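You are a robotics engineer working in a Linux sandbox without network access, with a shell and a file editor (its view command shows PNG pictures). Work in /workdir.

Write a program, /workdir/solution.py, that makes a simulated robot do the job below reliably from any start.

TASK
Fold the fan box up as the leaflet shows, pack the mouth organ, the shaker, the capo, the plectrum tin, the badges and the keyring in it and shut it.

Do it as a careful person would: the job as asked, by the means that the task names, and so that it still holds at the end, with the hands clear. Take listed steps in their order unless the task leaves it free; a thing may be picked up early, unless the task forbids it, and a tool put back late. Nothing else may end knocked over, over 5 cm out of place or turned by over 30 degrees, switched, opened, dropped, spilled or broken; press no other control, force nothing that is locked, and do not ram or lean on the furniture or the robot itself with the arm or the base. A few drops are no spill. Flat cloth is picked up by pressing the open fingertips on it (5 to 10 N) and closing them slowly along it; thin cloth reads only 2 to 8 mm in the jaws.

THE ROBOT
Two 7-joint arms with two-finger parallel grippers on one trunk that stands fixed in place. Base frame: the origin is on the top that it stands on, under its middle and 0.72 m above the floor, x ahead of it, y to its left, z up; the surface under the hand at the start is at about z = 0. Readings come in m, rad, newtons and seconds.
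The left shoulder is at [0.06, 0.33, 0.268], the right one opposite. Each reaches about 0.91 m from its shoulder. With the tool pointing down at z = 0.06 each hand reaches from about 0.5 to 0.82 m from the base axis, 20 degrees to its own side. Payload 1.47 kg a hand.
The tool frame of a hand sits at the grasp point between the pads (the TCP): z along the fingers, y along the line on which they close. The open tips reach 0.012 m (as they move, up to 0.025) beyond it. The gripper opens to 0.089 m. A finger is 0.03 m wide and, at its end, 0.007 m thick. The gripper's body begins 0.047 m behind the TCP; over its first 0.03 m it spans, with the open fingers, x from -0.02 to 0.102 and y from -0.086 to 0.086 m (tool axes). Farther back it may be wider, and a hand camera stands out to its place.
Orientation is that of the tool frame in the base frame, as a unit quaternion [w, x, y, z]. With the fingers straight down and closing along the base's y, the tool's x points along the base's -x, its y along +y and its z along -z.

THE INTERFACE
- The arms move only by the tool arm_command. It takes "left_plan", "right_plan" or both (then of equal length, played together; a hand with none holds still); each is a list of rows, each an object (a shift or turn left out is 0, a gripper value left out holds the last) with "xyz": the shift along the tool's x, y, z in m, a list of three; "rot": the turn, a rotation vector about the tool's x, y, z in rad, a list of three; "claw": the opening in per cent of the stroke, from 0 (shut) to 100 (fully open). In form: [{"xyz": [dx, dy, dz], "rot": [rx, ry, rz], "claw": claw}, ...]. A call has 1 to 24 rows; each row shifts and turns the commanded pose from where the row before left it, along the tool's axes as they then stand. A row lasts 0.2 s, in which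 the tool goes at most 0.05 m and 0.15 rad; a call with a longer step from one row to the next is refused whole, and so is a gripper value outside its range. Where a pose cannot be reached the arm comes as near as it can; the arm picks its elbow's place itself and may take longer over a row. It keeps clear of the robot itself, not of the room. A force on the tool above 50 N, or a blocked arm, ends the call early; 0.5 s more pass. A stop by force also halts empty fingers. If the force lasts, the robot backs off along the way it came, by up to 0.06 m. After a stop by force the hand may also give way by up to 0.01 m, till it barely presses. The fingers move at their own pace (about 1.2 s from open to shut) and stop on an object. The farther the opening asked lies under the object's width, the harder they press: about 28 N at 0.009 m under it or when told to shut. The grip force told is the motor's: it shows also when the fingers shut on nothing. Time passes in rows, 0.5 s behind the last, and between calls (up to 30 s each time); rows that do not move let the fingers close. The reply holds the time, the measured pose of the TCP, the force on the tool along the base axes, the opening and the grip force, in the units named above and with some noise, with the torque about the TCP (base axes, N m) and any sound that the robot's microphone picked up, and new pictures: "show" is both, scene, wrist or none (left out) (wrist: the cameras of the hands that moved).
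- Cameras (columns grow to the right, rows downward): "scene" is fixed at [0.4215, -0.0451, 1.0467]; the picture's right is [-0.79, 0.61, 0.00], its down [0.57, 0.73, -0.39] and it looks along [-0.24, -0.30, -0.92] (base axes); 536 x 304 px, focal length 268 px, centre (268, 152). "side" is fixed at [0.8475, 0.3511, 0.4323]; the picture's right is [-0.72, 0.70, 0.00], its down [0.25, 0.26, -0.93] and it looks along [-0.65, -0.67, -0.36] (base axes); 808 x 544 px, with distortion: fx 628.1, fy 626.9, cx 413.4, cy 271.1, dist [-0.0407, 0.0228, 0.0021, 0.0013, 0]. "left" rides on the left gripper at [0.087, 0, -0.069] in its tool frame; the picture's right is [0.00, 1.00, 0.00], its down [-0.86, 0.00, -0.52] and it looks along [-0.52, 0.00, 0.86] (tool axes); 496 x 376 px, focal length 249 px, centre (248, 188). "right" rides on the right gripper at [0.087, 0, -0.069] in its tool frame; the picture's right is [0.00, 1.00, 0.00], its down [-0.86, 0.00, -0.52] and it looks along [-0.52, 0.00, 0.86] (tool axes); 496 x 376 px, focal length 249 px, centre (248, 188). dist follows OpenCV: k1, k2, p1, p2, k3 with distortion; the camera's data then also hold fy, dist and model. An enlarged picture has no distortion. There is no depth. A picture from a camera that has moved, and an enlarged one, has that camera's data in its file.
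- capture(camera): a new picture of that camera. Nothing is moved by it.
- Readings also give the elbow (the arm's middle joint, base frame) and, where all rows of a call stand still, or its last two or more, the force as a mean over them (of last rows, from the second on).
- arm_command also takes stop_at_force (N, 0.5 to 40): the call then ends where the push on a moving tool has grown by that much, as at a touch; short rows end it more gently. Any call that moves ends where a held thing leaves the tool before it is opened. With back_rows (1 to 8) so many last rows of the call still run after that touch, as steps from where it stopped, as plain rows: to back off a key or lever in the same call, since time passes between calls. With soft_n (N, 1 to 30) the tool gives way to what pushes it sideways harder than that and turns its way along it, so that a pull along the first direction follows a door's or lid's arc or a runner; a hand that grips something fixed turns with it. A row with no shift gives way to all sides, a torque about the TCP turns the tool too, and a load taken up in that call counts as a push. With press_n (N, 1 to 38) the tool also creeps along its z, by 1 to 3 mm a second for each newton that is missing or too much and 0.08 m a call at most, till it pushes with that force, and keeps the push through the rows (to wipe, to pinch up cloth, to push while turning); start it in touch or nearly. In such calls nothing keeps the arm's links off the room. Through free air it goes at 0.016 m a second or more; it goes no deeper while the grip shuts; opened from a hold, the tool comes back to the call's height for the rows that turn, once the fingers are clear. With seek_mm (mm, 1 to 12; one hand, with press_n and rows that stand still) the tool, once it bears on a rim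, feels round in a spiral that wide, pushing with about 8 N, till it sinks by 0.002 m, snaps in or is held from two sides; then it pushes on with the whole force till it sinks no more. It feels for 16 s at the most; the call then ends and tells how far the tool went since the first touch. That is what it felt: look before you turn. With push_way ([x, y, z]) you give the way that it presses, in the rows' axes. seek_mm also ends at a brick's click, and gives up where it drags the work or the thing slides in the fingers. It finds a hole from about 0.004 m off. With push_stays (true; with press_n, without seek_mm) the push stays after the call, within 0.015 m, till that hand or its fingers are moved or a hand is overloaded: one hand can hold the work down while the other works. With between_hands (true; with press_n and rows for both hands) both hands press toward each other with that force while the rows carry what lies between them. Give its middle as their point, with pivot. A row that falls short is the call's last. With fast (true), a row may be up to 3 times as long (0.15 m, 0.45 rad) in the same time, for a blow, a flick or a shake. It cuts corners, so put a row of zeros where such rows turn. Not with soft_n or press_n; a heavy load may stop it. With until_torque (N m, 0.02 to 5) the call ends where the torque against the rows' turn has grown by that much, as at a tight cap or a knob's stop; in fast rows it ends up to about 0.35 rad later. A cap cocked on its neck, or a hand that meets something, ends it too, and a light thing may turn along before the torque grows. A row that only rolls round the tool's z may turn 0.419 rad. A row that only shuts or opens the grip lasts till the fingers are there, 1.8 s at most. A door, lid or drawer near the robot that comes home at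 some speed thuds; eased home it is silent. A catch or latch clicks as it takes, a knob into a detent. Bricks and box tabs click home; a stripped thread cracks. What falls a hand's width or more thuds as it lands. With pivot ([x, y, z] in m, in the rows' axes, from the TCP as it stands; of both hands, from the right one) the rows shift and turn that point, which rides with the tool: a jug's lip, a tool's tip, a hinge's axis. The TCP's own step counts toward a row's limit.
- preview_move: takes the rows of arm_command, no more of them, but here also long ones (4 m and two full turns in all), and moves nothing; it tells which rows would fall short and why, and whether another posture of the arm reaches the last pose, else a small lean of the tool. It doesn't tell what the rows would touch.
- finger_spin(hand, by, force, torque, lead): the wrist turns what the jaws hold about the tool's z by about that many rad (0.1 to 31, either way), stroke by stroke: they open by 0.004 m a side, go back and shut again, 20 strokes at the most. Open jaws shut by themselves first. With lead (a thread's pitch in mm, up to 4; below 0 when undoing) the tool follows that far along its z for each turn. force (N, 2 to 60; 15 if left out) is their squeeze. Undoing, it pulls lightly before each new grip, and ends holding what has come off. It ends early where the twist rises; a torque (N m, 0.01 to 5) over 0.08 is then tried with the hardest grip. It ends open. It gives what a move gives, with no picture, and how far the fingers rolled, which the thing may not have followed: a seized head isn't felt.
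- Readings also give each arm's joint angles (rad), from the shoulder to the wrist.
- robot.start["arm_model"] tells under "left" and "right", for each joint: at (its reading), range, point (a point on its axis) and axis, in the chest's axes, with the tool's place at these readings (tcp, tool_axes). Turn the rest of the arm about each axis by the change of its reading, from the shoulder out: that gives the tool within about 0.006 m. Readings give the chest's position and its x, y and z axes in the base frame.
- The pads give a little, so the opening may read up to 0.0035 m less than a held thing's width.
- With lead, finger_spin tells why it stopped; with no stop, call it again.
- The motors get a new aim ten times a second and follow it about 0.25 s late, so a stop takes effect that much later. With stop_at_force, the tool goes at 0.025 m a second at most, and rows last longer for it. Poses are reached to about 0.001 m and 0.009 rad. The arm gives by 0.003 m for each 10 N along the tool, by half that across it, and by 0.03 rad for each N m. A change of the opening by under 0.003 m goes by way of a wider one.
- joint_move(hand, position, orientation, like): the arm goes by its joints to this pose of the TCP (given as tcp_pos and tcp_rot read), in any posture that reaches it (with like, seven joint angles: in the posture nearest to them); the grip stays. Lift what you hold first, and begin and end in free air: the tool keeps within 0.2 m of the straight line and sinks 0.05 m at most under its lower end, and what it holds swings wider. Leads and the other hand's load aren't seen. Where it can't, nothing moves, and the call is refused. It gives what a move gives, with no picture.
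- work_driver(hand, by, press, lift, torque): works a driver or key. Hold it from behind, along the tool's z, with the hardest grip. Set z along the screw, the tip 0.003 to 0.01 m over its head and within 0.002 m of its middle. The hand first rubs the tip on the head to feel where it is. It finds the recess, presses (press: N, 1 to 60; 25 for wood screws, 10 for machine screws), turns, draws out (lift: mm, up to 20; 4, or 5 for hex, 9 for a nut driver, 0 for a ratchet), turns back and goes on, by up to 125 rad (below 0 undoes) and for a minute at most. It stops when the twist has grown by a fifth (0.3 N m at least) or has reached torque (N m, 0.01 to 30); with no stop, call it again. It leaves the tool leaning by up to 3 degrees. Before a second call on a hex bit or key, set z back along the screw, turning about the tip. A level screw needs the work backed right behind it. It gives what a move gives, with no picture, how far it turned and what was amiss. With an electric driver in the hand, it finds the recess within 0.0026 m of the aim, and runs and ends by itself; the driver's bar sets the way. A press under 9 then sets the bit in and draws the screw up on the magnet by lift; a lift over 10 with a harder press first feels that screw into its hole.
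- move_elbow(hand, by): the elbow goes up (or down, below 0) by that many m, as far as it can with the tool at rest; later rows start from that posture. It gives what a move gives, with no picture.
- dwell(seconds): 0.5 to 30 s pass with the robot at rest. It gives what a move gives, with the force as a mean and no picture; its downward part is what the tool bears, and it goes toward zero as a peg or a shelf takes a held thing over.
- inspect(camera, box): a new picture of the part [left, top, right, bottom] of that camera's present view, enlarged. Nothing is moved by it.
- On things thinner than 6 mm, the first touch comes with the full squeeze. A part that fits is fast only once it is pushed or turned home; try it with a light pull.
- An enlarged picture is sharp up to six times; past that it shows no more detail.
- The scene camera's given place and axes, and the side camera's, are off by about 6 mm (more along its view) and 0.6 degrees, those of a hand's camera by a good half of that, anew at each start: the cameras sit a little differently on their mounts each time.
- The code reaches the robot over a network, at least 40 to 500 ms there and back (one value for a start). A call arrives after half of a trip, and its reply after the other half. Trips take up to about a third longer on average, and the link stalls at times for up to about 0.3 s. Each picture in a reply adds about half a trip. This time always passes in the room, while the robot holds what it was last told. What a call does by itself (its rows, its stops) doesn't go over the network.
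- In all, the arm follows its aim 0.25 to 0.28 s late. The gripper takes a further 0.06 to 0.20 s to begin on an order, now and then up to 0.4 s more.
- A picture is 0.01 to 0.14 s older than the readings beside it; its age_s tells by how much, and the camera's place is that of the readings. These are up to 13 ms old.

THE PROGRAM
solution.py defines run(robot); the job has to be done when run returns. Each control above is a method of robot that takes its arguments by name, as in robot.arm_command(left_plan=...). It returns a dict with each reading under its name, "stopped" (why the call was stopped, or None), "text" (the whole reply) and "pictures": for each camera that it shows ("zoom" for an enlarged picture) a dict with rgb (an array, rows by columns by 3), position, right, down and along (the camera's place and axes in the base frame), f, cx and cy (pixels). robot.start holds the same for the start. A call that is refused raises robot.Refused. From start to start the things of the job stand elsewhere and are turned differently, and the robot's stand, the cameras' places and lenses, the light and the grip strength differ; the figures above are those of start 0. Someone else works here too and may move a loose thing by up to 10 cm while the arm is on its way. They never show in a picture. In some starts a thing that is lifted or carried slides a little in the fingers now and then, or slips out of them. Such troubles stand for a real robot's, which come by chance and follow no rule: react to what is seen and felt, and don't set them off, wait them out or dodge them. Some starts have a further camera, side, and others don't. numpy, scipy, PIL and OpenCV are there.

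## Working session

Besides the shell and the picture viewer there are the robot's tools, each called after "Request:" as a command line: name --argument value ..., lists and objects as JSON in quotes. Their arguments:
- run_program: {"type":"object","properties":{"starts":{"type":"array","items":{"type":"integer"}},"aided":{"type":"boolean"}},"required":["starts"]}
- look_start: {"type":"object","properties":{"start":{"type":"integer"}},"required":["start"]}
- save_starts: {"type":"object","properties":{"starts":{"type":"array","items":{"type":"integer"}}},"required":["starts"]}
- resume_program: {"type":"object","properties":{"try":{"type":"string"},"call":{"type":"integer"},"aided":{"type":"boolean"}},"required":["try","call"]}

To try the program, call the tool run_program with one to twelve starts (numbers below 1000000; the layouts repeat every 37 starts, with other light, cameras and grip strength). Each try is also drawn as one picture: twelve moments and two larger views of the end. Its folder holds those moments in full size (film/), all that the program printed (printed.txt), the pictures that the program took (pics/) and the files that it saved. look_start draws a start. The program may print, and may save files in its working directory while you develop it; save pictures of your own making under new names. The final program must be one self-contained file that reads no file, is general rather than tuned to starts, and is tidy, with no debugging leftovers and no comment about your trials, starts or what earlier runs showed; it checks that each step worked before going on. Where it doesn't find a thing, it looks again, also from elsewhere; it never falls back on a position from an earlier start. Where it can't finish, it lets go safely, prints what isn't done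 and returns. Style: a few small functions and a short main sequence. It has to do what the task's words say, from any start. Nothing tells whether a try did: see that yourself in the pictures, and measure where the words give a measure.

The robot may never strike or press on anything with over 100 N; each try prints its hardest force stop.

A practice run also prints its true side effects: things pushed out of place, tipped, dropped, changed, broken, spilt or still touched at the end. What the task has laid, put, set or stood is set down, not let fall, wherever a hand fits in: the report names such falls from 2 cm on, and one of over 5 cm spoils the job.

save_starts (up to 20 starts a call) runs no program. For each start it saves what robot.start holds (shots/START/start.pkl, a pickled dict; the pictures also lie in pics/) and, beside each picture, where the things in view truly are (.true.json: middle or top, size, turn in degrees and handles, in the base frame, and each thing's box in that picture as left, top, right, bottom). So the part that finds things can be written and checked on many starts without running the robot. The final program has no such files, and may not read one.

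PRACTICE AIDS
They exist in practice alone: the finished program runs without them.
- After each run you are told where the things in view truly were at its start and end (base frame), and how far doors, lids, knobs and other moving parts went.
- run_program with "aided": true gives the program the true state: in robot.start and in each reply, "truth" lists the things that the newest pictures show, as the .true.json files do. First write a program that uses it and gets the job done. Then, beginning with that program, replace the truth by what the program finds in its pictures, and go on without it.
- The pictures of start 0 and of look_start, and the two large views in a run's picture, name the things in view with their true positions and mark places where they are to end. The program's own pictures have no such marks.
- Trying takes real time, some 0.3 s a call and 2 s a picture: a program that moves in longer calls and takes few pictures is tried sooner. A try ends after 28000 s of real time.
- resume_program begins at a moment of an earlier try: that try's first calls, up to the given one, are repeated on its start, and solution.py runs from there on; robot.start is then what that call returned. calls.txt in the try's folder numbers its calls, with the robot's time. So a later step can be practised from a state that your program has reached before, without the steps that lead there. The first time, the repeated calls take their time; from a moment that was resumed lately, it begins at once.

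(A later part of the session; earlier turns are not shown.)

```bash
cd /workdir; cat dev/bench.py dev/main.py
```

```text
# ---------------------------------------------------------------- looking and making room

LENS = np.array([0.087, 0, -0.069])
ROOM, LEAST_ROOM = 0.015, 0.003
Step = namedtuple('Step', 'name panel plan act done choices', defaults=((),))


class Job:
    """Ways for the working hand, each a list of strokes, poses for the holding hand, and what speaks against each pair."""

    def __init__(self, ways, holds=(), costs=0.0):
        self.ways, self.holds, self.costs = ways, holds, costs + np.zeros((len(ways), max(len(holds), 1)))


def view_poses(target, eye, o=None):
    """Poses of a hand whose camera looks from eye, clear of the fingers, at the target."""
    ray = unit(target - eye)
    aim = Rotation.from_rotvec(np.cross(ray, Z)).as_matrix()
    turns = [aim @ down(side, -side, 22) for side in (turn(Z, heading) @ X for heading in range(0, 360, 30))]
    return [Pose(eye - R @ LENS, R, o) for R in turns]


def alone(poses):
    return [[pose._replace(o=OPEN)] for pose in poses]


class Bench:
    """The robot at the desk, with what it knows of the desk, the box and the gifts."""

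    def __init__(self, robot):
        self.arms, self.box, self.desk, self.places = Arms(robot), Box(0, 0, 0), None, {}
        self.planner, self.pressed, self.laid, self.tried = self.arms.planner, set(), set(), []
        self.lenses = {hand: Lens(np.zeros(6), np.zeros(2)) for hand in HANDS}

    def picture(self, hand):
        robot = [MAST] + [part for h in HANDS for part in (self.arms.balls(h), self.planner.arms[h].column(0.07))]
        return View(self.arms.call('capture', camera=hand)['pictures'][hand], self.lenses[hand], np.vstack(robot))

    def view_from_above(self, target, height, hands=HANDS):
        poses = [pose for d in (0, 0.06) for pose in view_poses(target, target + [d, 0, height], OPEN)]
        plan = self.planner.alone(alone(poses), np.repeat([0, 0.005], 12), hands)
        self.arms.travel(plan.hand, poses[plan.index], plan.q)
        return self.picture(plan.hand)

    def overview(self, x):
        views = []
        for hand, side in zip(HANDS, (1, -1)):
            views += [self.view_from_above(np.array([x, side * y, 0]), 0.5, [hand]) for y in (0.58, 0.33, 0.05)]
            self.arms.park(hand)
        return views

    def views_of_box(self, avoid=()):
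        """One picture from either hand, with the box lengthwise in it, and turned away from the views to avoid."""
        middle = self.box.points().mean(0) * [1, 1, 0]
        above = np.array([max(middle[0], 0.2), middle[1], self.arms.height + 0.18])
        sides = [[pose for d in (0, 0.08) for pose in view_poses(middle, above + [d, y, 0])] for y in (0.14, -0.14)]
        costs = [np.array([0.01 * abs(pose.R[:, 1] @ self.box.R[:, 0]) + 0.02 * tilt(pose) for pose in poses]) for poses in sides]
        for view, poses, cost in zip(avoid, sides, costs):
            cost += [0.01 * pose.R[:, 1] @ view.picture['right'] for pose in poses]
        plans = self.planner.together(*map(alone, sides), np.add.outer(*costs))
        for hand in HANDS:
            self.arms.rise(hand)
        for plan, poses in zip(plans, sides):
            self.arms.travel(plan.hand, poses[plan.index], plan.q)
        return [self.picture(plan.hand) for plan in plans]

    def survey(self):
        """Finds the flat box, learns from it how the cameras sit and tint, and maps the desk."""
        for hand in HANDS:
            self.arms.shift(hand, (0.38 - self.arms.aim[hand].p[2]) * Z, step=0.04)
        for hand in HANDS:
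            self.arms.park(hand)
        views = []
        for x in (0.28, 0.4, 0.2):
            views += self.overview(x)
            self.box = find_box(views, self.box)
            if agreement(views, self.box, 6) > 0.6:
                break
        else:
            raise Trouble('the flat box is not to be seen')
        self.arms.height = 0.2
        near = self.views_of_box()
        views += near + self.views_of_box(near)
        self.box = fit(views, self.box, mounts=[lens.mount for lens in self.lenses.values()], reaches=(12, 8, 4, 2, 2))
        for lens in self.lenses.values():
            lens.cast[:] = colour_cast([view for view in views if view.lens is lens], self.box)
        self.desk = Desk(views, self.box)
        self.know(self.box)

    def know(self, box):
        self.box, self.arms.height = box, max(0.15, box.points()[:, 2].max() + 0.07)
        self.planner.things = np.vstack([self.desk.sheet_balls, self.desk.board_balls])

    def look(self, choices=()):
        """Finds the box again: first where it ought to be, then anywhere in view, then all over the desk."""
        self.places.clear()
        views = self.views_of_box()
        box = find_folds(views, self.box, choices)
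        for wide in (False, True):
            if agreement(views, box) < 0.6:
                views = views + self.overview(0.3) if wide else views
                box = max(box, find_folds(views, find_box(views, self.box), choices), key=partial(support, views))
        if agreement(views, box) < 0.45:
            raise Trouble('the box is not to be seen')
        self.know(box)

    def check(self, hand, reach):
        """Makes sure that the box is still where it was."""
        if agreement([self.picture(hand)], self.box, reach) < 0.35:
            raise Trouble('the box has been moved')

    def approach(self, plan, pose, other_holds=False):
        """Brings the hand down to the pose, with a look at the box before and after."""
        self.arms.over(plan, pose, other_holds)
        self.check(plan.hand, 5)
        self.arms.lower(plan.hand, pose)
        self.check(plan.hand, 10)

    def plan(self, job, frame):
        """The working and the holding hand's plans for a job, were the box at this frame."""
        paths = [[frame.pose(pose) for pose in outline(way)] for way in job.ways]
        costs = np.array([0.03 * tilt(path[1]) + self.at_brink(path[2]) for path in paths])
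        if not job.holds:
            return self.planner.alone(paths, costs + job.costs[:, 0]), None
        holds = [frame.pose(pose) for pose in job.holds]
        loose = self.desk.depth(self.desk.top, [pose.p for pose in holds]) < 0.025
        awry = np.array([0.03 * tilt(pose) + 0.025 * abs(pose.R[2, 1]) for pose in holds])
        return self.planner.together(paths, [[lifted(pose), pose] for pose in holds], job.costs + np.add.outer(costs, loose + awry))

    def at_brink(self, pose):
        """Whether a fingertip that is set on the desk might catch on its edge."""
        return bool(lower_tip(pose)[2] < 0.012 and -0.02 < self.desk.depth(self.desk.top, lower_tip(pose)) < 0.025)

    def leeway(self, frame):
        """How far the box at this frame is from tipping off the desk, from other things and from the unseen desk
        behind the robot, and how far its upright card is from the robot's feet; flat card passes under them."""
        points = frame.point(self.box.local(self.box.points()[::3]))
        corners = self.desk.depth(self.desk.top, frame.point(PANELS['floor'].corners))
        middles = self.desk.depth(self.desk.top, [frame.c, points.mean(0)])
        feet = cdist(points[points[:, 2] > 0.006, :2], [(0, 0)] + [arm.foot[:2] for arm in self.planner.arms.values()])
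        return np.array([min(corners.min() + 0.04, middles.min() - 0.045), -self.desk.depth(self.desk.taken, points).max() - 0.012,
                         points[:, 0].min() + 0.03, (feet - (0.045, 0.065, 0.065)).min(initial=1)])

    def way_to(self, goal):
        """A free way for the box to the goal, if there is one: straight, or else by lying lengthwise before the robot."""
        least, middle = np.minimum(self.leeway(self.box) - 0.003, 0), Frame(0.24, 0, 180 * round(self.box.yaw / 180))
        for way in [self.box.toward(goal, 13)] + [self.box.toward(middle, 7) + middle.toward(goal, 7)[1:]] * bool(walls(self.box)):
            if all((self.leeway(frame) >= least).all() for frame in way[1:-1]):
                return way

    def station(self, steps, patience, spacing):
        """The room at the place that leaves the arms most for all these steps, and the box's way there."""
        frames = [Frame(x, y, self.box.yaw + turned) for x in np.arange(0.18, 0.41, 0.02) for y in np.arange(-0.28, 0.29, 0.04)
                  for turned in (range(-110, 111, 10) if walls(self.box) else [0])]
        focus = np.mean([PANELS[step.panel].hinge for step in steps], 0) * 0.7
        frames.sort(key=lambda f: np.linalg.norm((f.point(focus) - 0.35 * X) * (1, 0.5, 0)) + 0.3 * apart(f, self.box))
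        tried = []
        for frame in frames:
            if any(apart(frame, way[-1]) < spacing - room for room, way in tried) or self.leeway(frame).min() < 0:
                continue
            room, way = 1.0, self.way_to(frame)
            if way:
                for plan in [step.plan for step in steps] + [lambda bench, _: plan_slide(bench, way)]:
                    room = min(room, plan(self, frame)[0].room) if room > 0 else room
                tried.append((max(room, 0), way))
                if room > 0.02 or len(tried) > patience:
                    break
        return max(tried, key=lambda t: t[0], default=(0, None))

    def make_room(self, steps, room):
        """Slides the box to where there is more room for the first step, if it can be also for the next ones; tells whether it did."""
        more = max(room + 0.004, LEAST_ROOM)
        for count, patience, spacing, needed in [(3, 15, 0.045, ROOM), (1, 60, 0.045, max(more, 0.008))] + [(1, 200, 0.028, more)] * int(room < 0.008):
            better, way = self.station(steps[:count], patience, spacing)
            if better > needed:
                slide(self, way)
                return True
        if room < LEAST_ROOM:
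            raise Trouble('there is no place at which the arms have room for the %s' % steps[0].name)
        return False


def apart(frame, other):
    return np.linalg.norm(frame.c - other.c) + 0.003 * abs(frame.yaw - other.yaw)


def outline(way):
    """The few poses by which a way, a list of strokes, is judged."""
    return [lifted(way[0][0])] + [pose for stroke in way for pose in stroke[::max(1, (len(stroke) - 1) // 4)]]


def walls(box):
    """The walls that stand upright enough to be taken hold of."""
    return [name for name in ('right side', 'left side', 'front wall') if box[name] > (82 if name == 'front wall' else 70)]


def wall_grips(names):
    return [Pose(PANELS[name].hinge - 0.003 * (name == 'front wall') * out + 0.052 * Z, turn(out, slant) @ down(camera * np.cross(Z, out)), 0.05)
            for name in names for out in [PANELS[name].out] for camera in (1, -1) for slant in (0, -20, 20)]


def slide_grips(box):
    """The box is moved by a wall or, while it has none, by fingertips pressed on the blank near its middle."""
    return wall_grips(walls(box)) or holds([(x, y) for x in (0, -0.06, 0.06) for y in (0.06, 0.0)], box.local(box.c + X), np.ones((1, 3)))


def plan_slide(bench, way):
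    grips = slide_grips(bench.box)
    paths = [[frame.pose(grip) for frame in way] for grip in grips]
    costs = np.array([0.03 * tilt(grip) + 0.1 * np.linalg.norm(grip.p - 0.06 * Y) * (grip.o == 0) for grip in grips])
    plan = bench.planner.alone([outline([path]) for path in paths], costs)
    return plan, paths[plan.index]


def slide(bench, way):
    arms, (plan, path) = bench.arms, plan_slide(bench, way)
    arms.park(other_hand(plan.hand))
    bench.approach(plan, lifted(path[0], 0.04))
    if walls(bench.box):
        with arms.pinching(plan.hand, path[0].o):
            arms.go(plan.hand, [pose._replace(o=0) for pose in path[1:]])
    else:
        arms.press(plan.hand, path[0], -10 * Z)
        arms.shift(plan.hand, way[-1].c - way[0].c, step=0.008)
    bench.box = bench.box.at(way[-1])


# ---------------------------------------------------------------- the job

def fold(name, job, act, least, choices=None):
    """The step that is done once the named panel stands at the least angle."""
    return Step(name, name, lambda bench, frame: bench.plan(job, frame), lambda bench: act(bench, job, name),
                lambda bench: bench.box[name] > least, choices or [angles(name, 0, 130)])


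def flap(name, width, along, inside, least):
    ears = [ear for ear, panel in PANELS.items() if panel.parent == name]
    choices = [crossed(angles(name, 0, 130), [dict.fromkeys(ears, angle) for angle in (0, -20, -40)[:len(ears) + 1]])]
    return fold(name, scoop_job(name, width, along, inside, round_crease(0, 96, width - 0.008)), scoop, least, choices)


def ear_choices(name):
    return [crossed(angles(name, -50, 110, 8), angles(PANELS[name].parent, 74, 94, 10))]


def once_more(name, job, act, least):
    """The step in which a panel that has sprung back a little is pressed again."""
    return fold(name, job, act, least)._replace(done=lambda bench: name in bench.pressed and bench.box[name] > least)


def stages():
    """The steps in the leaflet's order; within a stage the order is free. The gifts are gone through again before the lid."""
    def both(panel):
        return ['right ' + panel, 'left ' + panel]
    rolls = [{'rim': rim, 'inner wall': inner} for rim, inner in ((0, 0), (15, 0), (50, 0), (45, 60), (85, 95))]
    fronts = [crossed(angles('front wall', 0, 96), rolls)]
    lids = crossed(angles('back wall', 0, 90, 10), crossed(angles('lid', 0, 90, 10), [{'flap': 45}]))
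    backs = [lids + [{'back wall': 89, 'lid': 92, 'flap': angle} for angle in (60, 88)], angles('flap', 20, 110)]
    front = scoop_job('front wall', 0.1055, (0,), (0.15, 0.2), round_crease(0, 96, 0.098, 0.078), 0.085, 48)
    packing = [Step(item.name, 'floor', partial(plan_pack, item), partial(pack, item), partial(is_packed, item=item), None) for item in ITEMS]
    ways = tuck_ways(), swing_ways()
    return [[flap(name, 0.051, (-0.05, 0, 0.05), (0.115, 0.14), 80) for name in both('side')],
            *([fold(name, ear_job(name), fold_ear, 68, ear_choices(name)) for name in both(ear)] for ear in ('front ear', 'back ear')),
            [fold('front wall', front, partial(scoop, newtons=14), 28, fronts)],
            [fold('inner wall', curl_job(), curl, 0, fronts)._replace(done=lambda bench: bench.box['rim'] + bench.box['inner wall'] > 33)],
            [once_more(name, square_job(name), square, 80) for name in both('side')],
            [fold('front wall', lock_job(), lock, 0, fronts)._replace(
                name='tabs', done=lambda bench: bench.box.rolled() and bench.arms.heard.count('click') >= 2)],
            [once_more(name, ear_job(name, 65, 166, (0.01, 0.04), np.vstack([RIM, standing(LOCKED)])), press_ear, 80) for name in both('back ear')],
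            [flap(name, 0.0425, (-0.014, 0.016, 0.046), (0.085, 0.115), 86) for name in both('wing')],
            [flap('flap', 0.0425, (-0.03, 0, 0.03), (0.115, 0.14), 28)],
            [fold('back wall', back_job(), raise_back, 18, backs)],
            *([step] for step in packing),
            packing,
            [Step('lid', 'floor', partial(plan_shut, *ways), partial(shut, *ways),
                  lambda bench: 'lid' in bench.pressed and bench.box['back wall'] + bench.box['lid'] > 170, backs)]]


def work_through(bench, stage, later):
    """Does a step of the stage, or makes room for one, and looks at what came of it, till all are done."""
    trouble, unseen = 'the card does not stay', None
    for _ in range(6 + 3 * len(stage)):
        try:
            if unseen is not None:
                bench.look(unseen)
            rooms = sorted(((step.plan(bench, bench.box)[0].room, step) for step in stage if not step.done(bench)), key=lambda r: -r[0])
            if not rooms:
                return
            (room, step), unseen = rooms[0], ()
            room *= bench.leeway(bench.box)[0] > -0.01
            if room > ROOM or not bench.make_room([step for _, step in rooms] + later, room):
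                unseen = step.choices
                step.act(bench)
        except Trouble as error:
            trouble, unseen = error, unseen or ()
            for hand in HANDS:
                with suppress(Trouble):
                    bench.arms.park(hand)
    raise Trouble(trouble)


def run(robot):
    bench, todo = Bench(robot), stages()
    try:
        bench.survey()
        while todo:
            work_through(bench, todo[0], sum(todo[1:], []))
            todo.pop(0)
    except Trouble as trouble:
        print('Stopped, because %s. Not done: %s.' % (trouble, ', '.join(dict.fromkeys(step.name for step in sum(todo, [])))))
    for hand in HANDS:
        with suppress(Trouble):
            bench.arms.rise(hand)
```

```bash
cd /workdir; cat dev/pack.py dev/shut.py
```

```text
# ---------------------------------------------------------------- packing

CLEARLY, FAINTLY = 0.62, 0.4


def in_box(bench, point):
    return (abs(bench.box.local(point)[:2]) < 0.095).all()


def bottom_at(bench, point):
    """The height of what a thing at this point lies on."""
    on_card = cdist([point[:2]], bench.box.points()[:, :2]).min() < 0.012
    return BOARD[2] if bench.desk.depth(bench.desk.board, point) > 0 else CARD * on_card


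def spot(bench, view, item, near, reach, least):
    """Notes where the view shows the item, if it fits at least so well; returns the score and the place.
    An item that has not been set down in the box may have fallen on top of the others."""
    bottoms = [bottom_at(bench, near)] + [0.021] * bool(in_box(bench, near) and bench.laid and item not in bench.laid)
    score, place = max((find_item(view, item, near, reach, bottom) for bottom in bottoms), key=lambda sighting: sighting[0])
    if score > least:
        bench.places[item] = place
    return score, place


def seek(bench, item):
    """Looks for the item on the board, in the box and round them till it is seen clearly; else takes the best sighting."""
    board, box, sightings = bench.desk.middle_of_board, bench.box.c, []
    likely = [box, board] if item in bench.laid else [board, box]
    for target in likely + [(board + box) / 2, board + 0.1 * X, board - 0.1 * Y, board + 0.1 * Y, bench.box.point(0.2 * Y)]:
        view = bench.view_from_above(target, bench.arms.height + 0.08)
        sightings.append({one: spot(bench, view, one, target, 0.2, CLEARLY) for one in ITEMS if one not in bench.places}[item])
        if item in bench.places:
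            break
    score, place = max(sightings, key=lambda sighting: sighting[0])
    if score < FAINTLY:
        raise Trouble('the %s is not to be seen' % item.name)
    bench.places[item] = place
    return place


def slot_of(item, frame, flip=0):
    return Frame(*frame.point([*item.slot[:2], 0])[:2], frame.yaw + item.slot[2] + flip)


def is_packed(bench, item):
    """Whether the item has been set down and lies in its slot, out of the way of the lid's wings and flap."""
    place = bench.places.get(item) or seek(bench, item)
    middle = bench.box.local(place.c)[:2]
    extent = abs(turn(Z, place.yaw - bench.box.yaw)[:2, :2]) @ (np.array(item.size[:2]) / 2 - item.corner) + item.corner
    return item in bench.laid and np.linalg.norm(middle - item.slot[:2]) < 0.014 and (abs(middle - (0, 0.004)) + extent < (0.081, 0.086)).all()


def aloft(pose):
    """The pose straight above, at the height at which an item is carried over the walls."""
    return Pose(np.r_[pose.p[:2], 0.095], pose.R, pose.o)


def fits_in(pose, upright):
    """Whether the hand, with its fingers, gets to the pose and away again without touching this upright card."""
    fingers = [(x, y * (pose.o / 2 + 0.006), tip(pose.o) - z) for x in (-0.01, 0.01) for y in (-1, 1) for z in np.arange(0.005, 0.06, 0.01)]
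    return (gap(pose.p + np.array(fingers) @ pose.R.T, 0.007, upright, 0.002) > 0
            and all(clears(one, upright) for one in (pose, aloft(pose), lifted(pose, 0.09), lifted(pose, 0.15))))


def pack_ways(bench, item, frame):
    """Pairs of poses at which the item is taken and set down, and what speaks against each."""
    (length, width, _), place, ways, costs = item.size, bench.places[item], [], []
    upright, bottom = frame.point(bench.box.local([p for p in bench.box.points() if p[2] > 0.01])), bottom_at(bench, place.c)
    if in_box(bench, place.c):
        place = Frame(*frame.point(bench.box.local(place.c))[:2], place.yaw + frame.yaw - bench.box.yaw)
    shifts, turns = ([0], (0, 45, 90, 135)) if length == width else (np.array([0, -0.35, 0.35]) * (length - 0.02), [0])
    for shift, camera, slant in product(shifts, (1, -1), (0, -12, 12, -22, 22, -32, 32)):
        grips = [tips_at(np.array([shift, 0, 0.004]), leaning(camera, slant, lean), width) for lean in (0, -10, 10)]
        puts = [slot_of(item, frame, flip).pose(moved(grips[0], CARD * Z)) for flip in (0, 180) if grips[0].R[2, 0] > -0.45]
        blocked = [not fits_in(put, upright) for put in puts]
        for turned, grip in product(turns, grips):
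            take = Frame(*place.c[:2], place.yaw + turned).pose(moved(grip, bottom * Z))
            cost = 0.08 * tilt(grips[0]) + 0.3 * abs(shift) + 0.1 * abs(grip.R[2, 1]) + 0.1 * (not fits_in(take, upright))
            cost += 0.01 * sum(np.linalg.norm(take.p - before.p) < 0.007 and take.R[:, 0] @ before.R[:, 0] > 0.99 for before in bench.tried)
            ways += [(take, put) for put in puts]
            costs += [cost + one for one in blocked]
    return ways, np.array(costs)


def plan_pack(item, bench, frame):
    """The plan for taking the item, and the postures through which it is carried to the box."""
    if item not in bench.places:
        return Plan(None, None, None, 1.0), None
    planner, (ways, costs), best = bench.planner, pack_ways(bench, item, frame), []
    things, lid = planner.things, [[*frame.point(p), 0.01] for p in bench.box.local(bench.box.points()[::3]) if p[2] > 0.06]
    planner.things, o = np.vstack([bench.desk.sheet_balls, *lid]), item.size[1] + 0.016
    for hand in HANDS:
        (first, taking, *_), (last, putting, *_) = (
            planner.rate(hand, [[one._replace(o=o) for one in (aloft(pose), pose, lifted(pose))] for pose in poses]) for poses in zip(*ways))
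        postures = np.linspace(first, last, 11)
        carrying = planner.clearance(hand, postures.reshape(-1, 7), np.full(postures.size // 7, o))[0].reshape(11, -1).min(0)
        room = np.min([taking, putting, carrying], 0) - (costs >= 1)
        score = planner.worth(room) - costs - 0.001 * abs(last - first)[:, 6]
        best.append((score.max(), Plan(hand, score.argmax(), first[score.argmax()], room[score.argmax()]), postures[:, score.argmax()]))
    planner.things = things
    return max(best, key=lambda b: b[0])[1:]


def take_up(bench, item, plan):
    """Looks once more from close above the item and grips it; returns the poses for taking it and setting it down."""
    arms, hand, before, (take, _) = bench.arms, plan.hand, bench.places[item], pack_ways(bench, item, bench.box)[0][plan.index]
    arms.park(other_hand(hand))
    arms.over(plan, take._replace(o=OPEN))
    arms.go(hand, lifted(take)._replace(o=None))
    score, place = spot(bench, bench.picture(hand), item, before.c, 0.05, CLEARLY)
    if score < FAINTLY or np.linalg.norm(place.c - before.c) > 0.02:
        raise Trouble('the %s has been moved' % item.name)
    bench.places[item] = Frame(*place.c[:2], before.yaw + (place.yaw - before.yaw + 90) % 180 - 90)
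    (take, put), o = pack_ways(bench, item, bench.box)[0][plan.index], item.size[1] + (0.01 if in_box(bench, place.c) else 0.018)
    bench.tried.append(take)
    bench.laid.discard(item)
    arms.grip(hand, o)
    arms.go(hand, lifted(take, take.p[2] + (0.06 if in_box(bench, place.c) else 0.03))._replace(o=o))
    if arms.move(hand, take._replace(o=o), stop_at_force=6):
        arms.shift(hand, 0.002 * Z)
    if arms.aim[hand].p[2] > take.p[2] + 0.024 or abs(arms.grip(hand, 0) - item.size[1]) > 0.007:
        arms.grip(hand, o)
        raise Trouble('the fingers missed the %s' % item.name)
    return take, put


def set_down(arms, hand, pose):
    """Lowers the held item till it bears on something; tells whether that is at the pose's height."""
    why = arms.move(hand, moved(pose, -0.002 * Z), carrying=True, stop_at_force=4)
    if 'left the tool' in (why or '') or arms.pose(hand).o < 0.012:
        raise Trouble('an item has slipped from the %s hand' % hand)
    return arms.pose(hand).p[2] < pose.p[2] + 0.012


def pack(item, bench):
    """Carries the item to its slot; if the box has been moved or the slot is taken, it is brought back."""
    arms, (plan, postures) = bench.arms, plan_pack(item, bench, bench.box)
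    hand, (take, put) = plan.hand, (pose._replace(o=None) for pose in take_up(bench, item, plan))
    arc = [Pose(p, R, None) for p, R in zip(*bench.planner.arms[hand].forward(postures[1:-1])[:2])]
    way = [aloft(pose) for pose in (take, *arc, put)]
    try:
        arms.go(hand, way, carrying=True)
        if agreement([bench.picture(hand)], bench.box, 8) < 0.5 or not set_down(arms, hand, put):
            arms.go(hand, way[::-1], carrying=True)
            set_down(arms, hand, take)
            raise Trouble('the slot for the %s is not free' % item.name)
    finally:
        arms.grip(hand, max(arms.pose(hand).o, item.size[1] - 0.002) + 0.008)
    bench.laid.add(item)
    arms.rise(hand)
    view = bench.picture(hand)
    box = fit([view], bench.box, reaches=(8, 4, 2))
    if agreement([view], box) < 0.6:
        raise Trouble('the box has been moved')
    bench.know(box)
    bench.places = {}
    for one in bench.laid:
        spot(bench, view, one, slot_of(one, box).c, 0.02, 0.5)


# ---------------------------------------------------------------- shutting

def tuck_ways():
    """Shut fingertips stand before the box while its lid is swung over. Then, astride the lid's front crease,
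    one fingertip lowers the lid while the other tucks the flap in."""
    def rear(wall, lid):
        return on_lid(wall, lid, 0, -0.018, CARD / 2)

    def astride(lid, flap):
        chord = rear(88, lid) - on_lid(88, lid, flap, 0.026, CARD / 2)
        return rear(88, lid), np.degrees(np.arctan2(chord[2], chord[1])), round(np.linalg.norm(chord), 4)

    def way(camera, slant):
        stop = against(np.array([0, -0.0915, 0.025]), Y, leaning(camera, slant, 30), -0.002)
        strokes = [[finger_at(point, 1, leaning(camera, slant, lean), o) for point, lean, o in stroke] for stroke in (take, tuck, home)]
        return [[moved(stop, -0.025 * Y), stop], [moved(stop, 0.18 * Z - 0.025 * Y), lifted(strokes[0][0], 0.21)]] + strokes
    take = [astride(lid, flap) for lid, flap in ((54, 62), (64, 55))]
    tuck = [astride(lid, flap) for lid, flap in ((66, 62), (69, 77), (72, 93), (74, 108), (78, 108), (81, 108))]
    home = [(rear(89, lid), lean, 0.036) for lid, lean in ((82, 20), (85, 5), (91, 0))]
    return [way(camera, slant) for camera in (1, -1) for slant in (0, -15, 15)]


def swing_ways():
    """Shut fingertips swing the lid over from behind, and then stand behind the back wall."""
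    steps = ((15, 0, 0.163), (28, 4, 0.163), (40, 7, 0.163), (52, 10, 0.158), (64, 12, 0.143), (76, 14, 0.125),
             (86, 18, 0.108), (88, 30, 0.105), (88, 45, 0.105), (88, 60, 0.105))
    turns = [turn(Y, slant) @ down(camera, Y, 35) for camera in (X, -X, Y) for slant in (0, -15, 15, -30, 30)]
    return [[[Pose(on_lid(wall, lid, 0, s - 0.1731, 0.011) - R[:, 2] * tip(0), R, 0) for wall, lid, s in steps],
             [against(np.array([0, 0.0925, 0.03]), -Y, R)]] for R in turns]


def plan_shut(tucks, swings, bench, frame):
    costs = 0.03 * np.add.outer([tilt(way[-1][-1]) for way in tucks], [tilt(way[0][0]) for way in swings])
    return bench.planner.together([[frame.pose(pose) for pose in outline(way)] for way in tucks],
                                  [[frame.pose(pose) for pose in [lifted(swing[0]), *swing[::3], *stop]] for swing, stop in swings], costs, 2)


def shut(tucks, swings, bench):
    arms, back, (work, hold) = bench.arms, bench.box.R @ Y, plan_shut(tucks, swings, bench, bench.box)
    before, (up, over), take, tuck, home, swing, (stop,) = ([bench.box.pose(pose) for pose in stroke] for stroke in tucks[work.index] + swings[hold.index])
    bench.approach(work, before[0])
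    arms.go(work.hand, before[1], step=0.006)
    bench.approach(hold, moved(swing[0], back * 0.03), other_holds=True)
    arms.go(hold.hand, swing, step=0.015)
    arms.go(work.hand, [before[0], up, over], rest=4)
    arms.go(work.hand, take, step=0.015)
    arms.go(hold.hand, [moved(swing[-1], 0.12 * back), moved(stop, back * 0.025)])
    arms.go(hold.hand, stop, step=0.006, rest=2)
    for pose in tuck + home:
        arms.go(work.hand, pose, step=0.008, rest=2)
        if np.linalg.norm(arms.force(work.hand)) > 20:
            raise Trouble('the lid jams')
    if arms.force(work.hand)[2] < 6:
        bench.pressed.add('lid')
    arms.rise(work.hand)
    arms.shift(hold.hand, back * 0.02, step=0.006)
```

```bash
cd /workdir; cat dev/fold.py
```

```text
# ---------------------------------------------------------------- folding

RIM = np.array([[sx * 0.092, y, 0.048] for sx in (1, -1) for y in np.arange(-0.14, 0.141, 0.02)]
               + [[sx * 0.0925, y, 0.04] for sx in (1, -1) for y in np.arange(0.18, 0.31, 0.02)]
               + [[sx * x, sy * 0.088, 0.047] for sx in (1, -1) for sy in (1, -1) for x in (0.045, 0.065, 0.085)])


def standing(folds):
    """Points of the card that stand off the desk when it is folded so."""
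    points = Box(0, 0, 0).folded(folds).points()
    return points[points[:, 2] > 0.025]


def clears(pose, upright):
    """Whether the hand, but for its fingertips, stays off these points of upright card."""
    return gap(pose.p + HAND[2:, :3] @ pose.R.T, HAND[2:, 3], upright, 0.003) > 0


def holds(points, away, upright=RIM):
    """Poses of shut fingertips on the card at the points, leaning roughly away from the work."""
    leans = [(away, 12), (away, 30)] + [(turn(Z, a) @ away, 30) for a in (-90, -45, 45, 90)]
    poses = [tips_at(np.r_[point[:2], CARD], down(turn(Z, a) @ X, *lean))
             for point in points for a in (0, 90, 180, 270) for lean in leans]
    return [pose for pose in poses if clears(pose, upright)]


def hold_and_reach(bench, job, push=-14 * Z):
    """One hand holds the card down; the other comes to the start of its way, which is returned.
    Should the step have to be done again, another way and another hold are preferred."""
    arms, box, (work, hold) = bench.arms, bench.box, bench.plan(job, bench.box)
    way = [[box.pose(pose) for pose in stroke] for stroke in job.ways[work.index]]
    job.costs[work.index] += 0.004
    if hold:
        job.costs[:, hold.index] += 0.004
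        pose = box.pose(job.holds[hold.index])
        bench.approach(hold, lifted(pose, 0.04))
        arms.press(hold.hand, pose, box.R @ push)
    else:
        arms.park(other_hand(work.hand))
    bench.approach(work, way[0][0], other_holds=bool(hold))
    return work.hand, way


def round_crease(first, last, r, last_r=None, out=0.0, z=0.0):
    """Pairs of distance out from a crease and height, on an arc round it."""
    return [(r * cos(a) + out, r * sin(a) + z) for r, a in zip(np.linspace(r, last_r or r, 9), np.linspace(first, last, 9))]


def scoop_job(name, width, along, inside, bend, o=0.05, first=32):
    """A pad meets the edge of a flat panel, lifts it by friction and bends it upright. Then the shut
    fingertips lay it over and take it down by its free edge."""
    hinge, out = PANELS[name].hinge, PANELS[name].out
    lift = [((width - 0.008) * cos(a), (width - 0.008) * sin(a)) for a in range(0, first + 1, 8)]
    sweep = [(width + 0.011, 0.025)] + round_crease(70, 128, width - 0.011, out=0.009, z=0.001)
    sweep += [(width * cos(a) + 0.004, width * sin(a) - 0.0005) for a in (131, 141, 152, 163)]

    def way(start, R):
        strokes = [[tips_at(start + out * d + Z * z, R, o, out) for d, z in stroke]
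                   for stroke in ([(width + 0.009, 0.006), (width + 0.009, 0)], lift, bend)]
        return strokes + [[tips_at(start + out * d + Z * z, R) for d, z in sweep]] * name.endswith(('side', 'wing'))
    side = np.cross(Z, out)
    starts = [hinge + abs(side) * s for s in along]
    ways = [way(start, turn(out, slant) @ down(camera * side, out, 6)) for start in starts for camera in (1, -1) for slant in (0, -25, 25)]
    poses = [holds([start - out * d for d in inside], -out) for start in starts]
    in_line = np.equal.outer(np.arange(len(ways)) // 6, [k for k, some in enumerate(poses) for _ in some])
    slanted = np.arange(len(ways))[:, None] % 3 > 0
    return Job(ways, sum(poses, []), ~in_line + 0.006 * slanted)


def push_edge(bench, hand, start, pose, inward, newtons):
    """Sets the pad on the desk and pushes it against the card's edge; returns how far past the pose it had to go."""
    arms, on_desk = bench.arms, bench.desk.depth(bench.desk.top, lower_tip(start)) > 0
    idle, extra = arms.force(hand), 0.0
    for sink in (0.0022, 0.0033, 0.0044) if on_desk else (0.0005,):
        arms.go(hand, moved(start, -sink * Z), step=0.002, rest=2)
        if (arms.force(hand) - idle)[2] > 2:
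            break
    sink += 0.0002 * newtons * max(0, inward @ arms.to_shoulder(hand))
    for _ in range(4):
        arms.go(hand, moved(pose, inward * extra - sink * Z), step=0.004, rest=2)
        missing = newtons + (arms.force(hand) - idle) @ inward
        if missing < 2:
            break
        extra += min(missing / 1500, 0.005)
    return extra if missing < newtons / 2 else None


def lift_edge(bench, hand, hover, desk, lift, inward, newtons):
    """A first short lift leaves the edge off the desk, so that the pad can then take it from lower down."""
    arms = bench.arms
    for more in (0, 1, 3, 5):
        arms.settle(hand, hover)
        idle = arms.force(hand)
        extra = push_edge(bench, hand, desk, lift[0], inward, newtons + more)
        if extra is None:
            arms.shift(hand, 0.01 * Z)
            continue
        arms.go(hand, [moved(pose, inward * extra) for pose in lift[1:]], step=0.008, rest=2)
        lifting = (idle - arms.force(hand)) @ inward > 1.5
        arms.go(hand, [moved(lift[-1], -0.03 * inward), moved(hover, 0.02 * Z - 0.005 * inward)])
        if lifting:
            return extra
    raise Trouble('the pad slips off the edge of the card')


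def lay_over(arms, hand, sweep, out):
    """Card springs back by half, so the panel is bent as far as it goes."""
    arms.go(hand, [lifted(arms.aim[hand], 0.09), lifted(sweep[0], 0.09)._replace(o=None)])
    arms.shut(hand)
    arms.go(hand, sweep[:-4])
    arms.follow(hand, sweep[-4:], out)
    for _ in range(4):
        if arms.force(hand)[2] < 16:
            arms.shift(hand, -0.003 * Z + 0.001 * arms.to_shoulder(hand), step=0.003, rest=2)
    arms.go(hand, moved(sweep[-4], 0.03 * Z - 0.01 * out), step=0.012)


def scoop(bench, job, name, newtons=17):
    arms, angle, out = bench.arms, bench.box[name], PANELS[name].out
    hand, ((hover, desk), lift, bend, *sweep) = hold_and_reach(bench, job, newtons * (0.35 * out - 1.8 * Z))
    inward = bench.box.R @ -out
    if angle < 38 or not sweep:
        extra = lift_edge(bench, hand, hover, desk, lift, inward, newtons) if angle < 8 else 0.004
        arms.go(hand, hover)
        arms.go(hand, [desk, moved(bend[0], inward * extra / 2)], step=0.005)
        arms.go(hand, [moved(pose, inward * extra / 2) for pose in bend[1:]], step=0.015, rest=2)
        arms.go(hand, [bend[-2], bend[-3]])
    if sweep:
        lay_over(arms, hand, sweep[0], -inward)
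    arms.rise(hand)


def against(point, push, R, off=0.0):
    """Shut fingertips at the back of an upright panel through the point, to be pushed that way."""
    thick = abs(push @ R[:, 0]) * 0.015 + abs(push @ R[:, 1]) * 0.01 + max(0, -push @ R[:, 2]) * (0.052 - point[2])
    return tips_at(point - push * (thick + CARD / 2 + off), R)


def ear_job(name, first=-45, last=165, spots=(0.03, 0.115), upright=RIM):
    """Shut fingertips sweep an upright ear round its crease. They lean away from it or meet it with their narrow
    side, so that they push low down, the side does not lean in and the ear's tip does not dig into the card under it."""
    sx, sy = np.sign(PANELS[name].hinge[:2])

    def behind(angle):
        return sx * X * cos(angle) + sy * Y * sin(angle)

    def at(R, angle, off=0.0):
        point = np.array([sx * 0.0965, sy * 0.088, np.interp(angle, (40, 96), (0.007, 0.014))]) + 0.04 * behind(angle + 90)
        return against(point, -behind(angle), R, off)
    turns = [down(side * behind(camera), behind(to), lean) for side in (1, -1) for camera, to, lean in ((30, 40, 7), (30, 100, 21), (0, 90, 20))]
    turns += [down(side, *lean) for side in (X, -X, Y, -Y) for lean in ((X, 0), (-sx * X, 20))] * (first > 0)
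    ways = [[[at(R, first - 20, 0.006)] + [at(R, angle) for angle in np.linspace(first, last, 20)]] for R in turns]
    points = [(-sx * x, -sy * y) for x in (-0.03, 0.03) for y in spots]
    return Job(ways, holds(points, unit([-0.5 * sx, -sy, 0]), upright), 0.008 * abs(np.array(turns)[:, :1, 1]))


def fold_ear(bench, job, name):
    hand, (sweep,) = hold_and_reach(bench, job, -18 * Z)
    bench.arms.go(hand, sweep[1:-3], stop_at_force=8)
    bench.arms.go(hand, sweep[-3:], stop_at_force=12)
    bench.arms.go(hand, sweep[:-9:-2] + [sweep[8]])
    bench.arms.rise(hand)


def press_ear(bench, job, name):
    fold_ear(bench, job, name)
    bench.pressed.add(name)


def on_creases(start, lengths, angles, s, off):
    """The point s along the last panel and off outside it, in a chain of three creases from the floor's edge at start."""
    turned = np.cumsum([*angles, -90])
    y, z = np.array([*lengths, s, off]) @ np.column_stack([cos(turned), sin(turned)])
    return np.array([0, start + np.sign(start) * y, CARD / 2 + z])


def on_front(wall, rim, inner, s):
    return on_creases(-0.0915, (0.051, 0.0065), (wall, rim, inner), s, 0)


def on_lid(wall, lid, flap, s, off=0.0):
    return on_creases(0.0915, (0.051, 0.1731), (wall, lid, flap), s, off)


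def leaning(camera, slant, lean):
    """Fingers that close along the box's y, slanted toward its side and leaning toward its front."""
    return turn(X, lean) @ turn(Y, slant) @ down(camera * X)


def finger_at(point, side, R, o):
    """The pose with the tip of the finger toward the box's front (side -1) or back (side 1) at the point."""
    return Pose(point - R @ [0, side * np.sign(R[1, 1]) * o / 2, tip(o)], R, o)


def curl_job():
    """The fingers hold the inner wall and half the rim, and take the front wall and the rim through these angles."""
    states = ((42, 17), (36, 45), (30, 70), (26, 90), (24, 105))
    return Job([[[Pose(on_front(wall, rim, 0, tip(CARD) * cos(slant) + 0.014 * abs(sin(slant)) - 0.004), leaning(camera, slant, 90 - wall - rim), 0.07)
                  for wall, rim in states]] for camera in (1, -1) for slant in (0, -20, 20)])


def curl(bench, job, name):
    hand, (path,) = hold_and_reach(bench, job)
    with bench.arms.pinching(hand, 0.05):
        bench.arms.go(hand, [pose._replace(o=0) for pose in path[1:] + path[-2:0:-1]])
    bench.arms.rise(hand)


def square_job(name):
    return Job([[[moved(grip, -0.008 * Z)] * 2] for grip in wall_grips([name])])


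def square(bench, job, name):
    """A pinch leaves the side upright."""
    hand, ((grip, _),) = hold_and_reach(bench, job)
    with bench.arms.pinching(hand, grip.o):
        bench.pressed.add(name)
    bench.arms.rise(hand)


def lock_job():
    """The outer fingertip stands the wall up while the inner one rolls the inner wall over the ears and down.
    The pinch then rocks, so that the inner pad draws the tabs off the floor on their way to the slots."""
    reach = [(0.105, 0.035, 50, 0.05), (0.05, 0.04, 50, 0.05), (0.022, 0.045, 50, 0.05)]
    roll = [(0.004, 0.046 - 0.001 * k, 50 - 10 * k, 0.05 - 0.0036 * k) for k in range(6)]
    roll += [(0.003, z, 0, o) for z, o in ((0.037, 0.028), (0.033, 0.025), (0.028, 0.024), (0.022, 0.024), (0.016, 0.024))]

    def way(camera, slant):
        strokes = [[finger_at(np.array([0, -0.0915 - d, z]), -1, leaning(camera, slant, lean), o) for d, z, lean, o in stroke] for stroke in (reach, roll)]
        return strokes + [[Pose(np.array([0, -0.0875, 0.035]) - 0.008 * R[:, 2], R, 0.034) for lean in (-17, -4) for R in [leaning(camera, slant, lean)]]]
    return Job([way(camera, slant) for camera in (1, -1) for slant in (0, -12, 12)], holds([(x, y) for x in (-0.03, 0.03) for y in (0.04, 0.115)], Y))


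def pinch_home(bench, hand, tilted, upright):
    """Pinches the inner wall home and presses the rim till the tabs click."""
    arms = bench.arms
    arms.go(hand, tilted)
    arms.rise(other_hand(hand))
    arms.go(hand, tilted._replace(o=0.02), rest=2)
    with arms.pinching(hand, upright.o):
        arms.go(hand, Pose(upright.p, upright.R, 0), step=0.0005, rest=2)
    arms.go(hand, lifted(upright, 0.1))
    arms.shut(hand)
    arms.press(hand, Pose(bench.box.point([0, -0.087, 0.055]) - upright.R[:, 2] * tip(0), upright.R, 0), -12 * Z)
    arms.rise(hand)


def lock(bench, job, name):
    arms, (hand, (reach, roll, (tilted, upright))) = bench.arms, hold_and_reach(bench, job)
    if bench.box.rolled():
        arms.go(hand, [lifted(reach[0], 0.12), lifted(upright, 0.1)._replace(o=0.045)])
        arms.go(hand, upright._replace(o=0.045), stop_at_force=8)
    else:
        arms.heard.clear()
        arms.go(hand, reach)
        arms.follow(hand, roll, bench.box.R @ Y)
    pinch_home(bench, hand, tilted, upright)


def back_job():
    """Held by its flap, the lid has its crease broken and then draws the back wall up."""
    states = [(0, 0, 0), (1, 12, 4), (2, 24, 8), (3, 36, 12), (15, 30, 12), (30, 24, 14), (45, 18, 18), (60, 15, 25),
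              (72, 13, 31), (83, 12, 38), (92, 12, 44)]
    paths = [[Pose(on_lid(wall, lid, 90 + lean - wall - lid, 0.042), leaning(camera, slant, lean), 0) for wall, lid, lean in states]
             for camera in (1, -1) for slant in (0, -20, 20)]
    ways = [[[moved(path[0], 0.012 * Y)._replace(o=0.085)], path] for path in paths]
    raised = standing({**LOCKED, 'back wall': 90, 'lid': 18, 'flap': 45, 'right wing': 100, 'left wing': 100})
    return Job(ways, holds([(x, y) for x in (-0.03, 0, 0.03) for y in (-0.02, 0.005, 0.03)], -Y, raised))


def raise_back(bench, job, name):
    arms, (hand, (_, path)) = bench.arms, hold_and_reach(bench, job, -20 * Z)
    arms.go(hand, path[0]._replace(o=0.03), step=0.003)
    arms.height = 0.29
    with arms.pinching(hand, 0.085):
        arms.go(hand, path[1:], step=0.012, rest=2)
        arms.go(hand, path[-2:5:-1], step=0.02)
    arms.rise(hand)
```

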